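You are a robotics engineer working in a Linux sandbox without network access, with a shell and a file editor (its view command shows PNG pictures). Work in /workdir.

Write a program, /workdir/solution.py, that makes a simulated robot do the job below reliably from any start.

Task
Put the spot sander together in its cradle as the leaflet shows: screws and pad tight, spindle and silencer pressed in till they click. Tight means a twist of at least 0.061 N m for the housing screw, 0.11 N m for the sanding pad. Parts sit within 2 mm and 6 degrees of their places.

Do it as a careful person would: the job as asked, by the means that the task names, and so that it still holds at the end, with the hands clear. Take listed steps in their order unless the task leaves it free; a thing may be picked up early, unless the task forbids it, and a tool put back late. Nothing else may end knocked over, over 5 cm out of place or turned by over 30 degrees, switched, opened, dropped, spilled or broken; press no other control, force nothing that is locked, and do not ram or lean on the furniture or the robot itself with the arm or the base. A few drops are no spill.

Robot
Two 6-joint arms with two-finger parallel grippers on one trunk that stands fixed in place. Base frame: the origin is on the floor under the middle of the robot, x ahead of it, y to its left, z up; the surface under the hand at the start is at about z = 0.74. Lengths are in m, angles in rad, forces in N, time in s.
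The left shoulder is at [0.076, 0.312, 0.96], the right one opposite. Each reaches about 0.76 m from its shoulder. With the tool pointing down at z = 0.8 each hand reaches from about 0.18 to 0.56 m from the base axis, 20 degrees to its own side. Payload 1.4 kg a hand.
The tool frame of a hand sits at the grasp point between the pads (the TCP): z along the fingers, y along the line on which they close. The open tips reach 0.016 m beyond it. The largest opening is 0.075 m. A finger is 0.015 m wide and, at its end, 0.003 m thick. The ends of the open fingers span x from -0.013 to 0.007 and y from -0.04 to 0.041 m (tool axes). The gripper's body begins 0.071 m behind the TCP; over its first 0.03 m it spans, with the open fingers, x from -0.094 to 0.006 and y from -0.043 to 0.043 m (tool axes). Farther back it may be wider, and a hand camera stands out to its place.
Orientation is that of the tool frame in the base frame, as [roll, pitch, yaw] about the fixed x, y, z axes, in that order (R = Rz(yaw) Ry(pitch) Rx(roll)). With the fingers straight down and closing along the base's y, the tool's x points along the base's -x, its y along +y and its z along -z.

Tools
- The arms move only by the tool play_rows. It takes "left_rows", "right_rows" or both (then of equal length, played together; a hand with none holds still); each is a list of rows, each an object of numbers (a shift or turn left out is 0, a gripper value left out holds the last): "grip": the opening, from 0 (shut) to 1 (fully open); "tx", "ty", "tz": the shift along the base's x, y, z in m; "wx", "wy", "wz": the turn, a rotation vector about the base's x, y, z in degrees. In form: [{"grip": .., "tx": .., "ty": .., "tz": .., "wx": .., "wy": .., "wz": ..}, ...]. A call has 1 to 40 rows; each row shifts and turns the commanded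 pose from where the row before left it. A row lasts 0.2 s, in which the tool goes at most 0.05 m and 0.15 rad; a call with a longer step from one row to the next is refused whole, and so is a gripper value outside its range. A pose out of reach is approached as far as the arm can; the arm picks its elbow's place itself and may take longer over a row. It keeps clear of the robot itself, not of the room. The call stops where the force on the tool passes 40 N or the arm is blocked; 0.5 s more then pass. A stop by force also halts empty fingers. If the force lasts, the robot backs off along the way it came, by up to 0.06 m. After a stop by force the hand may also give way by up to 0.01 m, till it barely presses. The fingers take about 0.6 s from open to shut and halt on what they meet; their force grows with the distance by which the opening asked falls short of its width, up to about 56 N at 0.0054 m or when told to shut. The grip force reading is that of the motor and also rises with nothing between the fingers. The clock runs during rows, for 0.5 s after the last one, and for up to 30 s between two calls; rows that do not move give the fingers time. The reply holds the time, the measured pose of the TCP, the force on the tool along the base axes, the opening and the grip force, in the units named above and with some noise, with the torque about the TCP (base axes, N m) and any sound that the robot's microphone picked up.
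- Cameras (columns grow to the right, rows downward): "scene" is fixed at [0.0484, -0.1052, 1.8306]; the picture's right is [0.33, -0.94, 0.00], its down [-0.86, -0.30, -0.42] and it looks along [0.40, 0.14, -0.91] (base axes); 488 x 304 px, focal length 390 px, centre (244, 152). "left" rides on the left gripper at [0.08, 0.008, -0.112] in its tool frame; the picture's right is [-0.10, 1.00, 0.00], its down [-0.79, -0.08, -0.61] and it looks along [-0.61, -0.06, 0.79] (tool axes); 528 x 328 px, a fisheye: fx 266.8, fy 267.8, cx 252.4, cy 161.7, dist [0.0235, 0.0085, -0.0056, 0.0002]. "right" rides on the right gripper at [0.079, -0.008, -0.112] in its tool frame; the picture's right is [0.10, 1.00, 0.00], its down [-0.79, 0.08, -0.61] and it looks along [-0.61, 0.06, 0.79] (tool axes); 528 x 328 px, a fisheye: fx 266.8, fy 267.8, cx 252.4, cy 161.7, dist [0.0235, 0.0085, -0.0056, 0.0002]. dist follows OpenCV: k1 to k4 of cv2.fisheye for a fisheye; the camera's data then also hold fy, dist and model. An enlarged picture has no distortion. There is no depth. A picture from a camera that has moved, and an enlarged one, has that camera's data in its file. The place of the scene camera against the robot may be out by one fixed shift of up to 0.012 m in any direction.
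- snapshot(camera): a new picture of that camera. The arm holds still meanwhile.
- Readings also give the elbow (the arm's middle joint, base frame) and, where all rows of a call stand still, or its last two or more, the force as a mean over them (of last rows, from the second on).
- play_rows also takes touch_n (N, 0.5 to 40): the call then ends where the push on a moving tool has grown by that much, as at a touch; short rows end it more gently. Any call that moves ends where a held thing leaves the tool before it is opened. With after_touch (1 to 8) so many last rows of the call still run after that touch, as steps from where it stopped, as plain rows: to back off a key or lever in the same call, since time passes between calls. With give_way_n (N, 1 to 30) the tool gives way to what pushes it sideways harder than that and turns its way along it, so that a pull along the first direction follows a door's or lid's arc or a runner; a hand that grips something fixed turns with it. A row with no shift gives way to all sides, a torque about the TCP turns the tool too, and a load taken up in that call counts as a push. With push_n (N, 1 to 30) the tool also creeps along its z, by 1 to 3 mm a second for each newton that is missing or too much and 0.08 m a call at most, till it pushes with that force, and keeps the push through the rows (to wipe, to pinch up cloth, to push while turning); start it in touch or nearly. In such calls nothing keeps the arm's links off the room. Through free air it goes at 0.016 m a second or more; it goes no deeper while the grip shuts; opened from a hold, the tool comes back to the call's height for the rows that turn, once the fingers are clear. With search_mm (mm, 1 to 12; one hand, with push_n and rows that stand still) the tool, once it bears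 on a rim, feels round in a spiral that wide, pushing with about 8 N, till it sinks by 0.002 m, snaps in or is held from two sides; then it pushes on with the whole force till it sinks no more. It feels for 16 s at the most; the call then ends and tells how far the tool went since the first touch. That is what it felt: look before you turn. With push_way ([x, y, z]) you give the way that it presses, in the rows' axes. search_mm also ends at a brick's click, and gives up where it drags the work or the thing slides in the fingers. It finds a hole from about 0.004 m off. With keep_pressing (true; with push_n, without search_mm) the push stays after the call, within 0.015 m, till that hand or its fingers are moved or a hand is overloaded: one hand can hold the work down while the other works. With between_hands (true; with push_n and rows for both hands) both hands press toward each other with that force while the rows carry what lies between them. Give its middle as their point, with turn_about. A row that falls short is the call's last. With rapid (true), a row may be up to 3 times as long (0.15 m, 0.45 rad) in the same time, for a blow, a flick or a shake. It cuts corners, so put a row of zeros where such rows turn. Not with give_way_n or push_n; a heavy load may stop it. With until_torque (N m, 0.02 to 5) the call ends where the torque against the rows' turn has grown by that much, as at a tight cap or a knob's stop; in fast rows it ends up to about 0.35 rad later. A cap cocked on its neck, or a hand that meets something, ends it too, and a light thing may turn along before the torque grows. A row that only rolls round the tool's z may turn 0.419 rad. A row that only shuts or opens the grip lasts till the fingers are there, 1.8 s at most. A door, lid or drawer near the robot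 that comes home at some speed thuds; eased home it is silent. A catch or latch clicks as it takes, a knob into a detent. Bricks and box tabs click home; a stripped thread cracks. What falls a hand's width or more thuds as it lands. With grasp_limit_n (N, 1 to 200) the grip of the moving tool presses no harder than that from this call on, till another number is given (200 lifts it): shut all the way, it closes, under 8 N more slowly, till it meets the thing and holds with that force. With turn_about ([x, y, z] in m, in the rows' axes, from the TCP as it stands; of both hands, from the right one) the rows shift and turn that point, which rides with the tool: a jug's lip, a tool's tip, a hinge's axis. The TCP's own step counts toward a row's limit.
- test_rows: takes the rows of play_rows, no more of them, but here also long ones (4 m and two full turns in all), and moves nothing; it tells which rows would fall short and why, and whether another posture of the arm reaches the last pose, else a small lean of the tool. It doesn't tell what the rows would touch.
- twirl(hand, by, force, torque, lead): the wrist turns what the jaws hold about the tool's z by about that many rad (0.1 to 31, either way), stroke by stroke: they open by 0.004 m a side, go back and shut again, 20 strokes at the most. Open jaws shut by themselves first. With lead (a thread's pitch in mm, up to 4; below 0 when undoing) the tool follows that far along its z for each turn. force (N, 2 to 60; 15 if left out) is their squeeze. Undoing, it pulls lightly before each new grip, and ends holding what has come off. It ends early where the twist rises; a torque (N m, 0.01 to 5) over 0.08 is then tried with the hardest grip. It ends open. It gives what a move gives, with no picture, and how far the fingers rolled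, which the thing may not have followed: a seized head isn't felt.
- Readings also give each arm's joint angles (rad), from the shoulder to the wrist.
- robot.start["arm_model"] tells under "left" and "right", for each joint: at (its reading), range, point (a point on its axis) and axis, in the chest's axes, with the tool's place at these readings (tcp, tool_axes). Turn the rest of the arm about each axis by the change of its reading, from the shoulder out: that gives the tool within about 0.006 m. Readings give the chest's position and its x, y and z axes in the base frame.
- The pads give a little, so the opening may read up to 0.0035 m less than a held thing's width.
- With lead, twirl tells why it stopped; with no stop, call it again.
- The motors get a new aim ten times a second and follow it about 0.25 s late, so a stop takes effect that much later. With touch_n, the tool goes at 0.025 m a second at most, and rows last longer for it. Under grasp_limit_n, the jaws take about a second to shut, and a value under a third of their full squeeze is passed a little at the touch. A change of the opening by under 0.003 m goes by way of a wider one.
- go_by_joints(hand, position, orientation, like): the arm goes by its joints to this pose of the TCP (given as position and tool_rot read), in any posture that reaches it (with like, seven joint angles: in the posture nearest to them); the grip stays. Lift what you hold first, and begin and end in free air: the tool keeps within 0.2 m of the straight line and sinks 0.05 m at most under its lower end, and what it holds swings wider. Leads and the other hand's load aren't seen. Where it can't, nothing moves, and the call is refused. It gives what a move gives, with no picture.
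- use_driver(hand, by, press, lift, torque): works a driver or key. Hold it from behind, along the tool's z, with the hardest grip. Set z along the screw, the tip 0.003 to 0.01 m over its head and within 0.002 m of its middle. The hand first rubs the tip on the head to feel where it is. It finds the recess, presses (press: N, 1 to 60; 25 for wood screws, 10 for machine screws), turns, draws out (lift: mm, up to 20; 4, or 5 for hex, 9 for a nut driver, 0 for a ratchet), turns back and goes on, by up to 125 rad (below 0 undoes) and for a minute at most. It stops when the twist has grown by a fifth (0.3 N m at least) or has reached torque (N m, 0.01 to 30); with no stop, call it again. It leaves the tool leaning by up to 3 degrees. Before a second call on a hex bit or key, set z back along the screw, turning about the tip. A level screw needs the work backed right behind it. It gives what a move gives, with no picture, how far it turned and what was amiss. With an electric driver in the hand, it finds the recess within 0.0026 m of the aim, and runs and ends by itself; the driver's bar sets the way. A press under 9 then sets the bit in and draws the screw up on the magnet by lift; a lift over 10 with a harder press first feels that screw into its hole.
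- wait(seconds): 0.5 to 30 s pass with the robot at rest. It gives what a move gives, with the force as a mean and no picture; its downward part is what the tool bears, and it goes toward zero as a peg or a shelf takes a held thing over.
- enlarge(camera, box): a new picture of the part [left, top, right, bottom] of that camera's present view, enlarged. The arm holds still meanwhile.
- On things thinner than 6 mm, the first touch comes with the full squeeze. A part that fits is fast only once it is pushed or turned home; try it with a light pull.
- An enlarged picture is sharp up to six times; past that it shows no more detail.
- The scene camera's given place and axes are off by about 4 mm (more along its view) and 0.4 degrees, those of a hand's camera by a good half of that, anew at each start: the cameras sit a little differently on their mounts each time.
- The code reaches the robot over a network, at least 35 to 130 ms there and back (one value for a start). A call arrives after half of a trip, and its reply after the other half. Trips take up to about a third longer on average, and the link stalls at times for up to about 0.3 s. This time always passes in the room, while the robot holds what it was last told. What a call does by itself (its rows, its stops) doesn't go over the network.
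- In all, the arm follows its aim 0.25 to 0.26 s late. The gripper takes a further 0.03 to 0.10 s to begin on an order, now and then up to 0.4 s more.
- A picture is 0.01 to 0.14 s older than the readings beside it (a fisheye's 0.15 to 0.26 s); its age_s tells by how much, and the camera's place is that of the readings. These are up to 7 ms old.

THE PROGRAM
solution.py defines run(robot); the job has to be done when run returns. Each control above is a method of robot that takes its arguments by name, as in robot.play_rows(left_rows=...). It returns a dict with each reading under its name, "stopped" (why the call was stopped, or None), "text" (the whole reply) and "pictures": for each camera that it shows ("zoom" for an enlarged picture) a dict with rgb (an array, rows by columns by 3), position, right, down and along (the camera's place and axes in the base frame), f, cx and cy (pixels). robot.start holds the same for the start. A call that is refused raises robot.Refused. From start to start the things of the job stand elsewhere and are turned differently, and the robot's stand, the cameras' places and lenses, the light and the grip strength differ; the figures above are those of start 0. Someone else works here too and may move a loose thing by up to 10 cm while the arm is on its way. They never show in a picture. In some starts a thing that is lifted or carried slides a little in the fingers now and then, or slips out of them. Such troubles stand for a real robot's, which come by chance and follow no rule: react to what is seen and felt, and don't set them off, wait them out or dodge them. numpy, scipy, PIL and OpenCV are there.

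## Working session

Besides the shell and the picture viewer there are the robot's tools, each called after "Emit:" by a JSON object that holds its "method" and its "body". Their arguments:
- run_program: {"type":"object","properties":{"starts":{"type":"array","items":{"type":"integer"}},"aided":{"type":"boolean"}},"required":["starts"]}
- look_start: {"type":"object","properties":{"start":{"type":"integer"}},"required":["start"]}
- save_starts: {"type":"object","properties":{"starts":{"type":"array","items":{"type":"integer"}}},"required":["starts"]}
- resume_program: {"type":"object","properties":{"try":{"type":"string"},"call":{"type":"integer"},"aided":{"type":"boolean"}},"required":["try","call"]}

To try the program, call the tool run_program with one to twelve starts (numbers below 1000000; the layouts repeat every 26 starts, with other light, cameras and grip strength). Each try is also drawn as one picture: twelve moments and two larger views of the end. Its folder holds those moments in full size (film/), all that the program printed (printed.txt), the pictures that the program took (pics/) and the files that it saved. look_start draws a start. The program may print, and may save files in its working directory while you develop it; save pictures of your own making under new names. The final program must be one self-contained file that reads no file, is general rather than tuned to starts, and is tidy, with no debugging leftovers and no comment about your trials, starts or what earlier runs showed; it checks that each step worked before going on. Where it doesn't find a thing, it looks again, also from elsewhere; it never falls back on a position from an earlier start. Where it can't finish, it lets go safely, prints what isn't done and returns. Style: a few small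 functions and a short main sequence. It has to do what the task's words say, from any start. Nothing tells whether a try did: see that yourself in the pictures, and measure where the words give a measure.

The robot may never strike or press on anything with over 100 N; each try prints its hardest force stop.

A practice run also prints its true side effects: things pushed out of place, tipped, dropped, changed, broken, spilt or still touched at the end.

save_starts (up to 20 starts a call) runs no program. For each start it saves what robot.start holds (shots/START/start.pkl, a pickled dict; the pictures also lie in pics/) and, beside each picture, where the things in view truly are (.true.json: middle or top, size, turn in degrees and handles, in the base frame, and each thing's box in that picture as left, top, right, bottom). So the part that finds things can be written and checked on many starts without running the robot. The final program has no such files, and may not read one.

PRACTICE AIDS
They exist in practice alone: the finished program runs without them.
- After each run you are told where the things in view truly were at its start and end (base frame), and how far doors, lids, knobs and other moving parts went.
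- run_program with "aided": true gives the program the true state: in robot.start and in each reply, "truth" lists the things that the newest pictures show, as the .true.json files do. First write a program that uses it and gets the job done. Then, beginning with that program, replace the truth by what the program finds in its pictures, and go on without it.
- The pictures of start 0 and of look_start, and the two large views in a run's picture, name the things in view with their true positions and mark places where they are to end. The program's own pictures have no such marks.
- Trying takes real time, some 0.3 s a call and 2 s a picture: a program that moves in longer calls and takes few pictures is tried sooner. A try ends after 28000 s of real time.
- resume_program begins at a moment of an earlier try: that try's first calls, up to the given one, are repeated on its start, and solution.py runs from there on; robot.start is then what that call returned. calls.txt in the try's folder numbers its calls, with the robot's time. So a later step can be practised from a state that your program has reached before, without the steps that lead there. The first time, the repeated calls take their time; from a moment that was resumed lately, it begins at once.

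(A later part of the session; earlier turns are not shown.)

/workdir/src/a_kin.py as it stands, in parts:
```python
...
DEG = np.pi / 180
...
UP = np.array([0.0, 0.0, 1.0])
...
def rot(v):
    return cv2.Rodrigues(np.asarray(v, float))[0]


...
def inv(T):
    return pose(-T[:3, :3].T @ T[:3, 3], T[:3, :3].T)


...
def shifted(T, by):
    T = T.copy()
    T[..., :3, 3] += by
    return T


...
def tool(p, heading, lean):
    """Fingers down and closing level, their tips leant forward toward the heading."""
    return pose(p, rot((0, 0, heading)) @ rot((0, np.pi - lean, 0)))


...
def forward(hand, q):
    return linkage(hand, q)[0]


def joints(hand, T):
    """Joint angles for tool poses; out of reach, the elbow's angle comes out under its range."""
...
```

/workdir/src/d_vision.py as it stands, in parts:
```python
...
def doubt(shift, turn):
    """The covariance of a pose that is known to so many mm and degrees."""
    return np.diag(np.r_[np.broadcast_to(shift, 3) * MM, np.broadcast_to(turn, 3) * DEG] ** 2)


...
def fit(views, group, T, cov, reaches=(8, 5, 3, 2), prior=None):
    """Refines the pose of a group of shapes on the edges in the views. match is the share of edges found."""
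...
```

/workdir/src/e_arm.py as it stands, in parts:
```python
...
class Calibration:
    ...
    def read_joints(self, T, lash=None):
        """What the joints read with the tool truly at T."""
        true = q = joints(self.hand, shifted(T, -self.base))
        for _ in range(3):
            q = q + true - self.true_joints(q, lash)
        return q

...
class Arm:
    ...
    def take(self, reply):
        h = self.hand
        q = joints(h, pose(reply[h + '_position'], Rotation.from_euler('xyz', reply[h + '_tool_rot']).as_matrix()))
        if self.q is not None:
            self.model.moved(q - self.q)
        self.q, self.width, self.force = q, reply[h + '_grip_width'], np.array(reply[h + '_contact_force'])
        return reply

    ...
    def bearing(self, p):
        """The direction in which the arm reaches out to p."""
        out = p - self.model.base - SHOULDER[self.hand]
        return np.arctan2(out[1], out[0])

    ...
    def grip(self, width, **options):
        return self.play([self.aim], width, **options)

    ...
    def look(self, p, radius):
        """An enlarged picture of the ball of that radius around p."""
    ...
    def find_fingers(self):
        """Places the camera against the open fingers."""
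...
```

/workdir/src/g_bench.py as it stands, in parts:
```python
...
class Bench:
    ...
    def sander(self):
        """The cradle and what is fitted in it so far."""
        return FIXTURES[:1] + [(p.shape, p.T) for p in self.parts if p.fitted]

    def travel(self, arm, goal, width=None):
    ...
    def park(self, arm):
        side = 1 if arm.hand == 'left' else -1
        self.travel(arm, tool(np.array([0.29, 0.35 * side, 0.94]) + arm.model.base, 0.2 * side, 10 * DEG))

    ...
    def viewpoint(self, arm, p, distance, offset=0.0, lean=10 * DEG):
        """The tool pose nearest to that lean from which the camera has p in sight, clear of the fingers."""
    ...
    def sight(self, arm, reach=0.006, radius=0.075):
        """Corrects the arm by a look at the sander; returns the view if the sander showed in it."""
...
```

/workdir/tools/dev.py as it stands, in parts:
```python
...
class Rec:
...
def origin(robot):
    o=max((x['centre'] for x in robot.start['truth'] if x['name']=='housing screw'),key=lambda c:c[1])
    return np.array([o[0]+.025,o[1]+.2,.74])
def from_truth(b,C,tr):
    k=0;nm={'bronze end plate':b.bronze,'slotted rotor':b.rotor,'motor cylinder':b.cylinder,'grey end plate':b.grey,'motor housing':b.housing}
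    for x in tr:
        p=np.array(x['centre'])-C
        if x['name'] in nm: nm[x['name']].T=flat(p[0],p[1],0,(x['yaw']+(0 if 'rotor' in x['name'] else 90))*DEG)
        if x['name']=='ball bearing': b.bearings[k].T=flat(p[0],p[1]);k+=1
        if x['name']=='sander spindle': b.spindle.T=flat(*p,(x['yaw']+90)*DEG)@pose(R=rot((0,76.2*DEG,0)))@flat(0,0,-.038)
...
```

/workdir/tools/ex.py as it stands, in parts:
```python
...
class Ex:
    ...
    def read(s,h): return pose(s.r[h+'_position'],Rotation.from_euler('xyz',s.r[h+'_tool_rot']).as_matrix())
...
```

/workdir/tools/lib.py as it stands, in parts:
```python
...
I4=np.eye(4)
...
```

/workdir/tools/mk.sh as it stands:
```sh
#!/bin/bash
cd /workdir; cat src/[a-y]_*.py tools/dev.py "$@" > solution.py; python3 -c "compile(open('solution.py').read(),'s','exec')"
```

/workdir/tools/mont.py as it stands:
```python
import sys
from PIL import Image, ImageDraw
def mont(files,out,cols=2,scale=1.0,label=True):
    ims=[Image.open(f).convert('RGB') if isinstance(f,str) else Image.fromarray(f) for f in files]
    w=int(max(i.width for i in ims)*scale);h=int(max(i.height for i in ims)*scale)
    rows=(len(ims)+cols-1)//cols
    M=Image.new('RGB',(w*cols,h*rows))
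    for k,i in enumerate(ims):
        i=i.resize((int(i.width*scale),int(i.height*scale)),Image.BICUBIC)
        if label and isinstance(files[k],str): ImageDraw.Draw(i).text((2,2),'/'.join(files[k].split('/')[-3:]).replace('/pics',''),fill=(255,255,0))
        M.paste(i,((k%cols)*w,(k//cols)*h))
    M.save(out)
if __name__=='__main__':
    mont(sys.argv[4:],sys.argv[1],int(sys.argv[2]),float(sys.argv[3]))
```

```bash
cd /workdir; cut -c1-200 runs/015_start3/log.txt; ls runs/015_start0 runs/015_start0/pics | tr '\n' ' '
```

```text
18 == saved setup real 41 sim 28.6
18 ##### bearing left ease 0.87 lean 36.0
28 width 26.0 in hand err [0.2 -0.0 0.6 -0.5 0.2 0.0]
29 == saved held real 63 sim 42.0
29 goal ease 0.78 heading -24.26
33    miss out 0.32 across -1.85 z -1.7 [-0.16  0.09  0.09] False
35    miss out 0.33 across -1.81 z -0.3 [-0.03  0.   -0.12] False
37    miss out 0.49 across 1.20 z 0.0 [ 0.02 -0.11 -0.01] False
39    miss out 0.03 across 0.81 z -0.0 [-0.19 -0.01  0.03] True
41    miss out 0.24 across 0.25 z 1.1 [-0.42  0.01  0.01] True
43    miss out 0.25 across -0.35 z 1.9 [-0.36  0.21 -0.2 ] True
45    miss out 0.89 across 0.02 z 0.9 [-0.38 -0.05 -0.28] True
47    aim 3 read -2.2 -0.1 5.3 seen -1.5 -0.0 4.9 [0.47 0.14 0.28]
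49    aim 1 read -1.6 -0.1 4.1 seen -1.0 -0.0 4.0 [0.46 0.13 0.29]
51    aim -1 read -0.8 -0.1 3.6 seen -0.8 -0.1 3.2 [ 0.32 -0.    0.31]
53    aim -3 read 0.0 -0.4 2.1 seen -0.2 -0.1 2.4 [ 0.26 -0.1   0.33]
55    aim -5 read 1.1 -0.2 1.5 seen 1.4 -0.1 1.3 [ 0.08 -0.37  0.33]
59 result 0.72 [1.0 -0.5 -1.1 0.2 0.2 -0.0]
59    TRUE ball bearing [ 0. -0. 39.] -159.0 0
59    TRUE sander head [  0. -39.  42.] -90.0 0
59 == saved done real 138 sim 69.0
59 ##### bronze plate left ease 0.73 lean 30.0
62    see BRONZE_PLATE 0.24 154 [11.4 -1.7 14.5 0.1 4.2 47.4]
69 width 55.6 in hand err [-0.6 0.0 -0.7 0.1 0.0 -0.0]
70 == saved held real 176 sim 89.3
70 goal ease 0.56 heading -87.82
74    miss out 3.62 across -2.84 z 5.2 [-0.86 -0.61 -0.55] False
76    miss out 0.85 across -1.36 z 2.3 [-0.23 -0.25 -0.05] False
78    miss out 0.94 across -0.35 z 2.6 [-0.09 -0.33 -0.03] False
80    miss out 2.33 across 0.55 z 5.5 [-1.31 -0.49 -0.05] True
82    miss out 1.03 across 0.19 z 0.4 [-1.18  0.09 -0.05] True
84    miss out 0.42 across -0.13 z -0.3 [-1.29  0.39  0.01] True
86    miss out 1.16 across -0.09 z 2.1 [-1.35  0.3  -0.27] True
88    miss out 0.26 across -0.92 z 0.3 [-1.46  0.61 -0.24] True
90    miss out -0.45 across -0.29 z -0.6 [-1.19  0.57 -0.3 ] True
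92    miss out -0.03 across 0.35 z 0.7 [-1.1   0.5  -0.25] True
94    aim 3 read -2.6 -0.4 34.8 seen -2.5 -0.5 35.0 [ 1.13 -0.37  0.34]
96    aim 1 read -1.5 -0.5 33.8 seen -1.7 -0.6 33.4 [ 1.05 -0.61  0.38]
98    aim -1 read -1.7 -0.4 33.5 seen -1.6 -0.6 33.4 [ 1.09 -0.57  0.34]
100    aim -3 read -1.3 -0.6 33.8 seen -1.6 -0.7 33.4 [ 1.03 -0.63  0.43]
102    aim -5 read -1.0 -0.4 32.2 seen -0.5 -0.6 33.0 [ 0.94 -0.81  0.42]
105    miss out 0.33 across -0.31 z -0.2 [-1.4   0.61  0.11] False
107    miss out 0.05 across 0.28 z -0.2 [-1.2   0.5  -0.04] True
109    miss out -0.61 across -0.33 z -0.2 [-1.27  0.65 -0.39] True
111    miss out 1.38 across 0.53 z 3.2 [-1.34  0.35 -0.38] True
113    miss out 0.40 across -0.54 z -0.8 [-1.37  0.92 -0.13] True
115    miss out -0.03 across -0.25 z -1.2 [-1.25  0.88 -0.25] True
117    miss out -1.90 across -0.23 z -3.5 [-1.19  1.08 -0.08] True
119    miss out 0.23 across 0.27 z 0.2 [-1.21  0.75 -0.37] True
121    miss out 2.05 across -0.11 z 2.9 [-1.54  0.52 -0.35] True
123    miss out -0.20 across -1.02 z -1.0 [-1.51  0.98 -0.17] True
125    aim 3 read -0.9 0.2 37.8 seen -0.7 -0.3 37.7 [ 1.24 -0.73  0.18]
127    aim 1 read -0.6 -0.2 37.4 seen -0.4 -0.2 37.2 [ 1.27 -0.82  0.09]
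129    aim -1 read -0.2 0.1 35.7 seen -0.4 -0.4 35.3 [ 1.25 -0.79  0.23]
131    aim -3 read -1.1 -0.2 33.0 seen -0.8 -0.5 32.8 [ 1.28 -0.64  0.36]
133    aim -5 read 0.2 -0.1 31.7 seen 0.6 -0.6 31.4 [ 1.1  -0.85  0.37]
135    bottom read 1.2 -0.1 0.4 seen 0.4 0.1 0.3 [ 0.43 -1.15  0.56]
139 result 0.9 [0.3 0.4 0.2 0.0 -0.0 0.0]
139    TRUE sander head [  0. -39.  42.] -90.0 0
139 == saved done real 390 sim 155.6
139 ##### rotor left ease 0.96 lean 30.0
150 width 30.8 in hand err [0.6 0.0 0.3 0.1 0.1 0.1]
151 == saved held real 418 sim 173.4
151 goal ease 0.8 heading -6.11
155    see CRADLE 0.69 606 [-1.3 -2.1 -0.3 -0.3 -0.1 -0.1]
155    miss out 3.64 across -1.59 z 2.6 [-0.81 -1.07  0.08] False
157    see CRADLE 0.69 601 [-0.1 -0.5 0.1 -0.2 -0.3 0.0]
157    miss out 0.43 across -1.53 z 4.8 [-0.13 -0.31  0.13] False
159    see CRADLE 0.7 612 [1.0 0.5 0.4 -0.1 -0.4 0.2]
159    miss out 0.65 across -0.59 z 1.1 [-0.31 -0.05 -0.39] False
161    miss out -0.13 across 0.95 z -0.8 [ 0.04 -0.09  0.22] True
163    miss out 1.34 across 0.55 z 1.9 [-0.12 -0.03 -0.08] True
165    miss out 0.48 across -0.33 z -0.1 [-0.31  0.34 -0.17] True
167    miss out -1.68 across 0.27 z -5.0 [-0.2   0.39  0.33] True
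169    miss out -1.69 across 0.42 z -2.3 [ 0.11  0.8  -0.33] True
171    miss out -0.07 across -0.29 z 0.1 [-0.41  0.43 -0.2 ] True
173    miss out 0.20 across 0.18 z -1.2 [-0.51  0.05 -0.09] True
175    aim 3 read -0.9 0.1 5.4 seen -1.0 -0.3 4.9 [ 0.48 -0.04  0.06]
177    see CRADLE 0.7 599 [-0.3 0.1 -0.5 -0.0 -0.0 0.0]
177    aim 1 read -0.8 -0.4 3.0 seen -0.4 -0.2 3.4 [ 0.48 -0.19  0.15]
179    see CRADLE 0.7 600 [0.0 0.1 -0.0 -0.1 -0.2 0.1]
179    aim -1 read -0.4 -0.2 0.9 seen -0.5 -0.3 1.0 [ 0.46 -0.13  0.12]
181    see CRADLE 0.7 597 [0.1 -0.2 0.0 -0.1 -0.2 -0.1]
181    aim -3 read 0.3 -0.3 0.0 seen -0.2 -0.4 0.1 [ 0.43 -0.15  0.05]
183    aim -5 read 0.3 -0.2 -0.2 seen -0.2 -0.4 0.1 [ 0.42 -0.09  0.06]
187 result 0.84 [-1.6 0.1 -0.0 0.3 0.2 -0.1]
187    TRUE slotted rotor [-1. -0. 55.] 54.0 0
187    TRUE sander head [  0. -39.  42.] -89.0 0
187 == saved done real 524 sim 209.7
187 ##### cylinder left ease 0.98 lean 18.0
198 width 55.6 in hand err [-0.4 0.0 -0.4 0.0 0.1 -0.0]
199 == saved held real 557 sim 228.9
199 goal ease 0.84 heading 28.14
201    see CRADLE 0.67 503 [2.0 -3.6 2.9 -0.6 0.1 -0.0]
203    see CRADLE 0.67 501 [-1.3 -1.1 -0.1 -0.0 0.4 -0.1]
203    miss out 2.66 across 0.18 z 5.4 [-0.97  0.11  0.42] False
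205    see CRADLE 0.67 507 [0.3 -0.7 1.3 -0.0 0.1 0.1]
205    miss out 1.05 across -0.24 z 5.5 [-1.17  0.41  0.3 ] True
207    see CRADLE 0.68 500 [-0.3 -0.2 0.3 0.0 0.3 0.1]
207    miss out 2.13 across -0.28 z 5.5 [-1.43  0.4   0.02] True
209    see CRADLE 0.68 516 [-0.4 0.0 0.3 -0.0 0.3 -0.0]
209    miss out 0.98 across -0.04 z 4.3 [-1.23  0.6  -0.29] True
211    see CRADLE 0.69 541 [0.2 0.7 0.2 -0.0 0.2 0.2]
211    miss out 0.85 across -0.08 z 1.3 [-1.02  0.8   0.16] True
213    see CRADLE 0.66 520 [0.7 -1.5 1.8 -0.3 -0.1 -0.0]
213    miss out 1.67 across -0.62 z 3.4 [-1.45  0.35 -0.2 ] True
215    see CRADLE 0.68 554 [-0.6 0.8 -0.8 0.1 0.3 0.1]
215    miss out 0.18 across -0.61 z 0.3 [-1.28  0.93  0.  ] True
217    miss out -1.48 across 0.10 z -3.2 [-0.88  1.2   0.06] True
219    see CRADLE 0.69 594 [2.2 -0.8 1.6 -0.2 -0.2 0.0]
219    miss out 0.04 across 0.24 z -2.7 [-1.04  0.85 -0.08] True
221    see CRADLE 0.68 578 [-0.1 -0.6 0.3 0.0 0.2 0.1]
221    miss out -1.63 across -0.20 z -1.9 [-1.01  1.05 -0.02] True
223    see CRADLE 0.67 514 [-0.9 0.4 0.8 0.0 0.2 0.0]
223    aim 3 read -1.7 0.2 26.6 seen -0.9 0.2 25.8 [ 1.16 -0.73  0.15]
225    see CRADLE 0.69 571 [-0.4 -0.1 -0.7 -0.0 0.1 0.0]
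225    aim 1 read 0.4 0.1 31.5 seen 0.6 0.2 32.2 [ 0.81 -1.22  0.07]
227    see CRADLE 0.68 546 [0.4 -0.1 0.1 -0.1 0.0 0.1]
227    aim -1 read 0.1 0.4 29.5 seen -0.2 0.2 29.5 [ 1.   -0.97  0.22]
229    see CRADLE 0.67 529 [-0.3 0.2 -0.5 0.0 0.2 0.0]
229    aim -3 read 0.0 0.4 26.2 seen 0.3 0.2 26.8 [ 1.   -0.96  0.1 ]
231    see CRADLE 0.67 495 [-0.0 -0.2 0.6 -0.0 0.0 0.1]
231    aim -5 read 0.0 0.2 22.9 seen 0.0 0.2 22.4 [ 1.17 -0.78  0.1 ]
233    see CRADLE 0.69 360 [0.1 -0.5 0.4 0.0 -0.1 -0.5]
233    bottom read -0.4 -0.1 0.4 seen -0.1 0.3 -0.1 [ 1.04 -0.18 -0.06]
237 result 0.84 [-0.6 -0.5 0.3 0.2 0.4 1.0]
237    TRUE motor cylinder [-1. -0. 56.] -89.0 0
237    TRUE sander head [  0. -39.  42.] -89.0 0
237 == saved done real 668 sim 270.9
runs/015_start0: calls.txt film film.png log.txt o0002_fingers.jpg o0004_fingers.jpg o0006_CRADLE.jpg o0008_CRADLE.jpg o0010_CRADLE.jpg o0013_CRADLE.jpg o0015_CRADLE.jpg o0017_CRADLE.jpg o0021_BEARING.jpg o0023_BEARING.jpg pics printed.txt s_0018_setup.pkl solution.py  runs/015_start0/pics: 000_left.json 000_left.png 000_right.json 000_right.png 000_scene.json 000_scene.png 002_zoom.json 002_zoom.png 004_zoom.json 004_zoom.png 007_zoom.json 007_zoom.png 009_zoom.json 009_zoom.png 012_zoom.json 012_zoom.png 016_zoom.json 016_zoom.png 018_zoom.json 018_zoom.png 021_zoom.json 021_zoom.png 026_zoom.json 026_zoom.png 029_zoom.json 029_zoom.png 
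```

```bash
cd /workdir
cat > tools/an8.py <<'E'
exec(open('/workdir/tools/lib.py').read())
for st in(0,3):
  D=pickle.load(open(f'/workdir/runs/014_start{st}/D.pkl','rb'))
  for tag in ('fast','slow'):
    S=[d for d in D if d['tag']==tag];print(st,tag)
    L=np.array([d['aim']-d['q'] for d in S])*1e3
    for j in(1,2,3): print('  J%d'%(j+1),' '.join('%5.1f'%x for x in L[:,j]))
    print('  sum',' '.join('%5.1f'%x for x in L[:,1:4].sum(1)))
  L=np.array([d['aim']-d['q'] for d in D])*1e3;print(np.cov(L[:,1:4].T))
E
python3 tools/an8.py; python3 tools/mont.py v/a.png 3 0.7 runs/015_start0/o0021_BEARING.jpg runs/015_start0/o0023_BEARING.jpg runs/015_start3/o0062_BRONZE_PLATE.jpg
```

```text
0 fast
  J2   7.5   6.4   7.4   7.1   9.0  10.0   5.5   4.7  11.3   9.0   9.6   6.3   7.2
  J3   1.7  -1.4   2.5  -4.8  -4.0  -0.5   7.2   2.1  -4.7  -0.4   1.5  -2.8   0.8
  J4   1.5   0.6  -1.3   3.2   4.6   0.1  -3.1  -1.2   0.9   0.0  -0.6   2.0   0.5
  sum  10.6   5.6   8.6   5.6   9.6   9.6   9.6   5.6   7.5   8.6  10.5   5.5   8.6
0 slow
  J2   7.0   6.6   7.7   6.6   6.0   3.5   3.5   6.8   7.4   5.3   5.8   0.7   6.4
  J3   4.5   1.2   0.9   1.1   7.6   5.6   5.6  -0.3   2.1   7.1   3.5   7.3   5.2
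  J4  -5.9  -4.3  -1.9  -1.2  -7.0  -5.5  -5.5  -2.9  -3.9  -6.8  -5.7  -6.3  -5.9
  sum   5.6   3.6   6.6   6.6   6.6   3.6   3.6   3.6   5.6   5.6   3.6   1.6   5.6
[[  3.6   -4.07   2.94]
 [ -4.07  18.01 -13.26]
 [  2.94 -13.26  13.66]]
3 fast
  J2   3.2   2.4  -0.5  -0.1   0.1  -4.7  -5.1  -2.0  -2.7  -6.0  -3.6  -3.0  -3.6
  J3   4.2  -5.7   8.0   4.8   4.2   8.3   7.7   6.2   5.9  13.6   4.1  -2.8  -3.1
  J4  -7.9   2.7 -11.1  -8.3  -5.9  -5.1 -10.2  -7.8  -5.6 -11.2  -9.2  -3.8  -6.9
  sum  -0.6  -0.6  -3.6  -3.6  -1.6  -1.6  -7.6  -3.6  -2.5  -3.5  -8.6  -9.6 -13.6
3 slow
  J2   0.5   0.8  -2.8  -0.9  -0.2  -4.6  -3.6  -1.8  -3.0  -2.8  -1.6  -6.5  -0.4
  J3  -1.2  -7.4   7.0  -3.0  -4.5   0.6   1.4   5.8   1.6   3.6   4.7  10.7  -6.3
  J4  -5.8  -3.0 -10.8  -4.6   0.1  -5.7 -11.4  -8.6  -7.2  -9.4  -7.7 -10.9  -0.9
  sum  -6.6  -9.6  -6.6  -8.6  -4.6  -9.7 -13.6  -4.6  -8.6  -8.6  -4.6  -6.7  -7.6
[[  5.83  -6.74   3.81]
 [ -6.74  32.85 -20.6 ]
 [  3.81 -20.6   18.67]]
```

View /workdir/v/a.png

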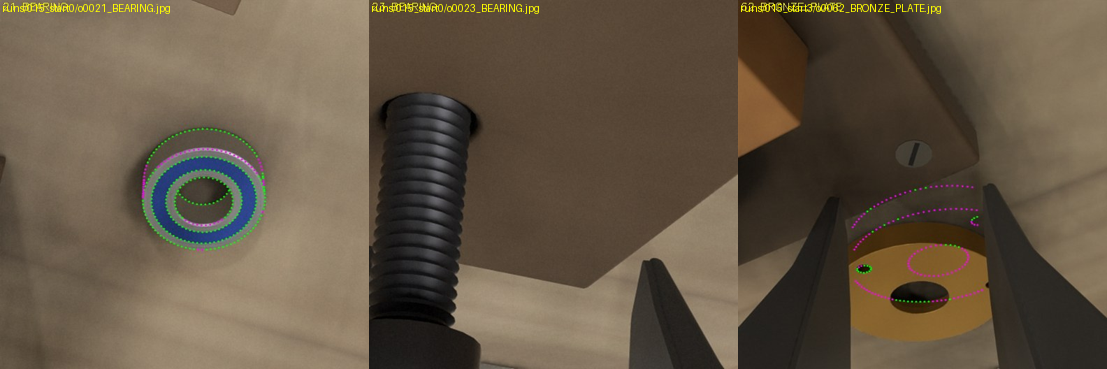

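```bash
cd /workdir; cat > tools/x4.py <<'E'
def run(robot):
    robot=Rec(robot);C=origin(robot);b=Bench(robot,C);b.C=C;from_truth(b,C,robot.start['truth'])
    a=b.arms[0];D=[]
    b.park(a);a.find_fingers()
    p=np.array([0,0,.095]);T=tool(p,a.bearing(p),28*DEG)
    b.travel(a,b.viewpoint(a,np.array([0,0,.03]),.25));b.sight(a,.06,.13)
    b.travel(a,T);b.sight(a,.02)
    def rec(tag,d):
        g=b.sander();v=b.look(a,np.array([0,0,.04]),.06,*g);f=fit([v],g,I4,doubt(10,3),(14,10,8,5,3,2))
        D.append(dict(tag=tag,d=d,aim=joints('left',a.aim),q=a.q.copy(),T=a.T,seen=inv(f.T)@a.T,t=Rec.t));pickle.dump(D,open("D.pkl","wb"))
    rng=np.random.default_rng(1)
    def gbj(q):
        a.aim=forward('left',q)
        a.take(robot.go_by_joints(hand='left',position=a.aim[:3,3].tolist(),orientation=Rotation.from_matrix(a.aim[:3,:3]).as_euler('xyz').tolist(),like=Rec.J));Rec.J=Rec.last['left_joint angles']
    Rec.J=a.grip(.075)['left_joint angles']
    for tag,up,aside in(('plain',.012,0),('aside',.012,1.5),('short',.006,0)):
        for k in range(13):
            d=rng.uniform(-1,1,3)*[.001,.001,.002]*(k>4);G=shifted(T,d)
            gbj(a.model.read_joints(shifted(G,up*UP),np.zeros(6))+aside*a.ASIDE);gbj(a.model.read_joints(G,np.zeros(6)));rec(tag,d)
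E
tools/mk.sh tools/x4.py; cat > tools/an8.py <<'E'
exec(open('/workdir/tools/lib.py').read())
for st in(0,3):
  D=pickle.load(open(f'/workdir/runs/016_start{st}/D.pkl','rb'))
  for tag in dict.fromkeys(d['tag'] for d in D):
    S=[d for d in D if d['tag']==tag]
    E=np.array([rot((0,0,.585))@(d['seen'][:3,3]-d['d']-[0,0,.095])*1e3 for d in S]);print(st,tag,'sd',E[1:].std(0),'dt',S[2]['t']-S[1]['t'])
    for k in range(3): print('   ',' '.join('%5.1f'%x for x in E[:,k]))
E
```

```text
(no output)
```

Emit:
{"method": "run_program", "body": {"starts": [0,3], "aided": true}}

```text
start 0: the program ran to its end; ended at 73 s after 124 calls; force stops 0; side effects: none; picture: runs/016_start0/film.png
truly, at the start (base frame, m): ball bearing middle [0.324, 0.17, 0.744], turned 142.0 degrees; ball bearing middle [0.562, -0.151, 0.744], turned -36.0 degrees; bronze end plate middle [0.512, 0.108, 0.744], turned -149.0 degrees; slotted rotor middle [0.586, 0.084, 0.751], turned -70.0 degrees; motor cylinder middle [0.67, 0.258, 0.75], turned -108.0 degrees; grey end plate middle [0.382, -0.239, 0.744], turned 5.0 degrees; motor housing middle [0.578, -0.467, 0.768], turned 14.0 degrees; housing screw middle [0.485, -0.19, 0.777], turned -90.0 degrees; housing screw middle [0.485, -0.222, 0.777], turned -90.0 degrees; housing screw middle [0.485, -0.254, 0.777], turned -90.0 degrees; sander spindle middle [0.351, -0.112, 0.754], turned 113.0 degrees; exhaust silencer middle [0.485, -0.292, 0.79], turned -90.0 degrees; sanding pad middle [0.59, -0.235, 0.789], turned -90.0 degrees; tee handle hex key middle [0.589, -0.333, 0.806], turned -90.0 degrees
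truly, at the end (base frame, m): ball bearing middle [0.324, 0.17, 0.744], turned 142.0 degrees; ball bearing middle [0.562, -0.151, 0.744], turned -36.0 degrees; bronze end plate middle [0.512, 0.108, 0.744], turned -149.0 degrees; slotted rotor middle [0.586, 0.084, 0.751], turned -70.0 degrees; motor cylinder middle [0.67, 0.258, 0.75], turned -108.0 degrees; grey end plate middle [0.382, -0.239, 0.744], turned 5.0 degrees; motor housing middle [0.578, -0.467, 0.768], turned 14.0 degrees; housing screw middle [0.485, -0.19, 0.777], turned -90.0 degrees; housing screw middle [0.485, -0.222, 0.777], turned -90.0 degrees; housing screw middle [0.485, -0.254, 0.777], turned -90.0 degrees; sander spindle middle [0.351, -0.112, 0.754], turned 113.0 degrees; exhaust silencer middle [0.485, -0.292, 0.79], turned -90.0 degrees; sanding pad middle [0.59, -0.235, 0.789], turned -90.0 degrees; sander head middle [0.51, -0.029, 0.782], turned -90.0 degrees; leaflet middle [0.768, -0.049, 0.873], turned -91.0 degrees; tee handle hex key middle [0.589, -0.333, 0.806], turned -90.0 degrees

start 3: the program ran to its end; ended at 73 s after 124 calls; force stops 0; side effects: none; picture: runs/016_start3/film.png
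truly, at the start (base frame, m): ball bearing middle [0.4, 0.205, 0.744], turned -166.0 degrees; ball bearing middle [0.564, -0.148, 0.744], turned 95.0 degrees; bronze end plate middle [0.616, 0.037, 0.744], turned -45.0 degrees; slotted rotor middle [0.666, 0.262, 0.751], turned 34.0 degrees; motor cylinder middle [0.397, 0.04, 0.75], turned 126.0 degrees; grey end plate middle [0.346, -0.063, 0.744], turned 153.0 degrees; motor housing middle [0.404, -0.375, 0.768], turned -102.0 degrees; housing screw middle [0.485, -0.19, 0.777], turned -90.0 degrees; housing screw middle [0.485, -0.222, 0.777], turned -90.0 degrees; housing screw middle [0.485, -0.254, 0.777], turned -90.0 degrees; sander spindle middle [0.375, -0.206, 0.754], turned -162.0 degrees; exhaust silencer middle [0.485, -0.292, 0.79], turned -90.0 degrees; sanding pad middle [0.59, -0.235, 0.789], turned -90.0 degrees; tee handle hex key middle [0.589, -0.333, 0.806], turned -90.0 degrees
truly, at the end (base frame, m): ball bearing middle [0.4, 0.205, 0.744], turned -166.0 degrees; ball bearing middle [0.564, -0.148, 0.744], turned 95.0 degrees; bronze end plate middle [0.616, 0.037, 0.744], turned -45.0 degrees; slotted rotor middle [0.666, 0.262, 0.751], turned 34.0 degrees; motor cylinder middle [0.397, 0.04, 0.75], turned 126.0 degrees; grey end plate middle [0.346, -0.063, 0.744], turned 153.0 degrees; motor housing middle [0.404, -0.375, 0.768], turned -102.0 degrees; housing screw middle [0.485, -0.19, 0.777], turned -90.0 degrees; housing screw middle [0.485, -0.222, 0.777], turned -90.0 degrees; housing screw middle [0.485, -0.254, 0.777], turned -90.0 degrees; sander spindle middle [0.375, -0.206, 0.754], turned -162.0 degrees; exhaust silencer middle [0.485, -0.292, 0.79], turned -90.0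 degrees; sanding pad middle [0.59, -0.235, 0.789], turned -90.0 degrees; sander head middle [0.51, -0.029, 0.782], turned -90.0 degrees; leaflet middle [0.791, -0.036, 0.873], turned -85.0 degrees; tee handle hex key middle [0.589, -0.333, 0.806], turned -90.0 degrees
```

```bash
cd /workdir; python3 tools/an8.py; tail -3 runs/016_start0/log.txt
```

```text
0 plain sd [0.38 0.61 0.95] dt 1.5999999999999996
      1.4   2.0   1.6   1.6   1.7   1.7   1.0   1.7   1.9   1.3   2.0   1.7   0.7
     -0.9  -0.8  -0.7  -0.6  -0.2   0.5   0.5   0.1  -0.9   0.8   0.7  -0.4   0.6
      4.8   5.6   5.3   5.3   5.5   5.9   3.6   4.3   6.3   4.3   6.3   4.8   3.3
0 aside sd [0.43 0.44 1.11] dt 1.7000000000000028
      1.3   2.2   1.7   1.6   1.3   1.8   1.9   0.5   2.0   1.8   2.0   1.6   1.1
      7.1   7.3   7.1   7.5   7.2   7.4   7.1   7.5   5.7   6.9   7.0   6.8   7.1
      6.0   7.1   6.4   6.5   5.7   6.3   6.7   4.7   7.0   6.0   7.1   5.1   3.2
0 short sd [0.37 0.78 1.17] dt 1.6000000000000014
      1.2   1.3   1.5   0.9   1.5   0.7   1.0   0.8   1.5   1.3   1.5   0.6   1.7
      6.5   6.4   6.3   6.2   6.0   5.8   5.0   4.3   4.2   4.8   4.6   5.5   4.7
      4.9   4.9   5.1   4.2   4.8   3.0   2.9   4.7   4.9   4.6   5.4   1.2   4.7
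3 plain sd [0.64 0.52 1.2 ] dt 1.700000000000001
      0.2   0.2   0.2   1.5   1.7   0.8   0.4  -0.0   1.2   0.1   1.0   0.9  -0.4
     -0.4  -0.4  -0.3  -0.2  -0.2   0.5   0.5   0.1  -0.7   1.0   0.8  -0.3   0.6
      3.8   3.6   3.0   4.9   4.9   4.9   3.1   3.1   5.7   3.1   5.7   4.5   1.7
3 aside sd [0.62 0.34 1.56] dt 1.6000000000000014
      1.6   0.9   0.8   1.3   0.7   0.4   1.1   0.9   0.2  -0.5   1.3  -0.5  -0.1
      6.5   6.0   6.0   5.9   6.3   6.3   5.6   6.2   6.3   6.3   5.6   5.5   6.6
      6.7   4.7   5.6   5.5   4.7   3.2   5.6   4.8   3.1   1.8   6.7   2.7   1.7
3 short sd [0.54 0.48 1.47] dt 1.7000000000000028
      0.3   1.0   1.5   1.2   0.8   1.1   0.1   0.8   1.3   0.2   0.7  -0.5   0.6
      4.2   3.8   3.2   3.2   3.1   3.9   3.2   2.4   2.3   3.0   2.8   3.6   3.2
      4.4   4.9   5.4   4.6   4.3   3.6   2.2   4.6   4.9   3.3   4.7  -0.2   3.9
```

```bash
cd /workdir; ls; ls src tools runs | head -100; wc -l src/*.py tools/*.py
```

```text
pics
runs
shots
solution.py
src
start0
tools
v
runs:
002_start0
003_start0
004_start0
004_start1
004_start10
004_start3
005_start0
005_start10
006_start0
006_start10
007_start0
008_start0
008_start1
009_start0
009_start3
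009_start6
010_start0
010_start3
011_start0
011_start3
012_start0
013_start0
013_start3
014_start0
014_start3
015_start0
015_start3
016_start0
016_start3

src:
a_kin.py
b_shape.py
c_models.py
d_vision.py
e_arm.py
f_plan.py
g_bench.py
h_hands.py

tools:
an1.py
an2.py
an3.py
an4.py
an5.py
an6.py
an7.py
an8.py
bp.py
cr.py
dev.py
e2.py
e3.py
e4.py
ex.py
ff.py
ff2.py
kin0.py
lay.py
lay2.py
lays.py
lib.py
mk.sh
mont.py
pf.py
pf2.py
sim.py
t1.py
t2.py
v1.py
x1.py
x2.py
x3.py
x4.py
x5.py
   132 src/a_kin.py
   139 src/b_shape.py
   129 src/c_models.py
   190 src/d_vision.py
   226 src/e_arm.py
   123 src/f_plan.py
   103 src/g_bench.py
    89 src/h_hands.py
    15 tools/an1.py
    16 tools/an2.py
    17 tools/an3.py
    22 tools/an4.py
    16 tools/an5.py
    14 tools/an6.py
    19 tools/an7.py
     7 tools/an8.py
    31 tools/bp.py
    33 tools/cr.py
    80 tools/dev.py
    25 tools/e2.py
    36 tools/e3.py
    23 tools/e4.py
    44 tools/ex.py
    83 tools/ff.py
    43 tools/ff2.py
    19 tools/kin0.py
    15 tools/lay.py
    18 tools/lay2.py
     9 tools/lays.py
    48 tools/lib.py
    14 tools/mont.py
    49 tools/pf.py
    33 tools/pf2.py
    13 tools/sim.py
    16 tools/t1.py
    12 tools/t2.py
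     8 tools/v1.py
    62 tools/x1.py
    19 tools/x2.py
    33 tools/x3.py
    19 tools/x4.py
    21 tools/x5.py
  2063 total
```

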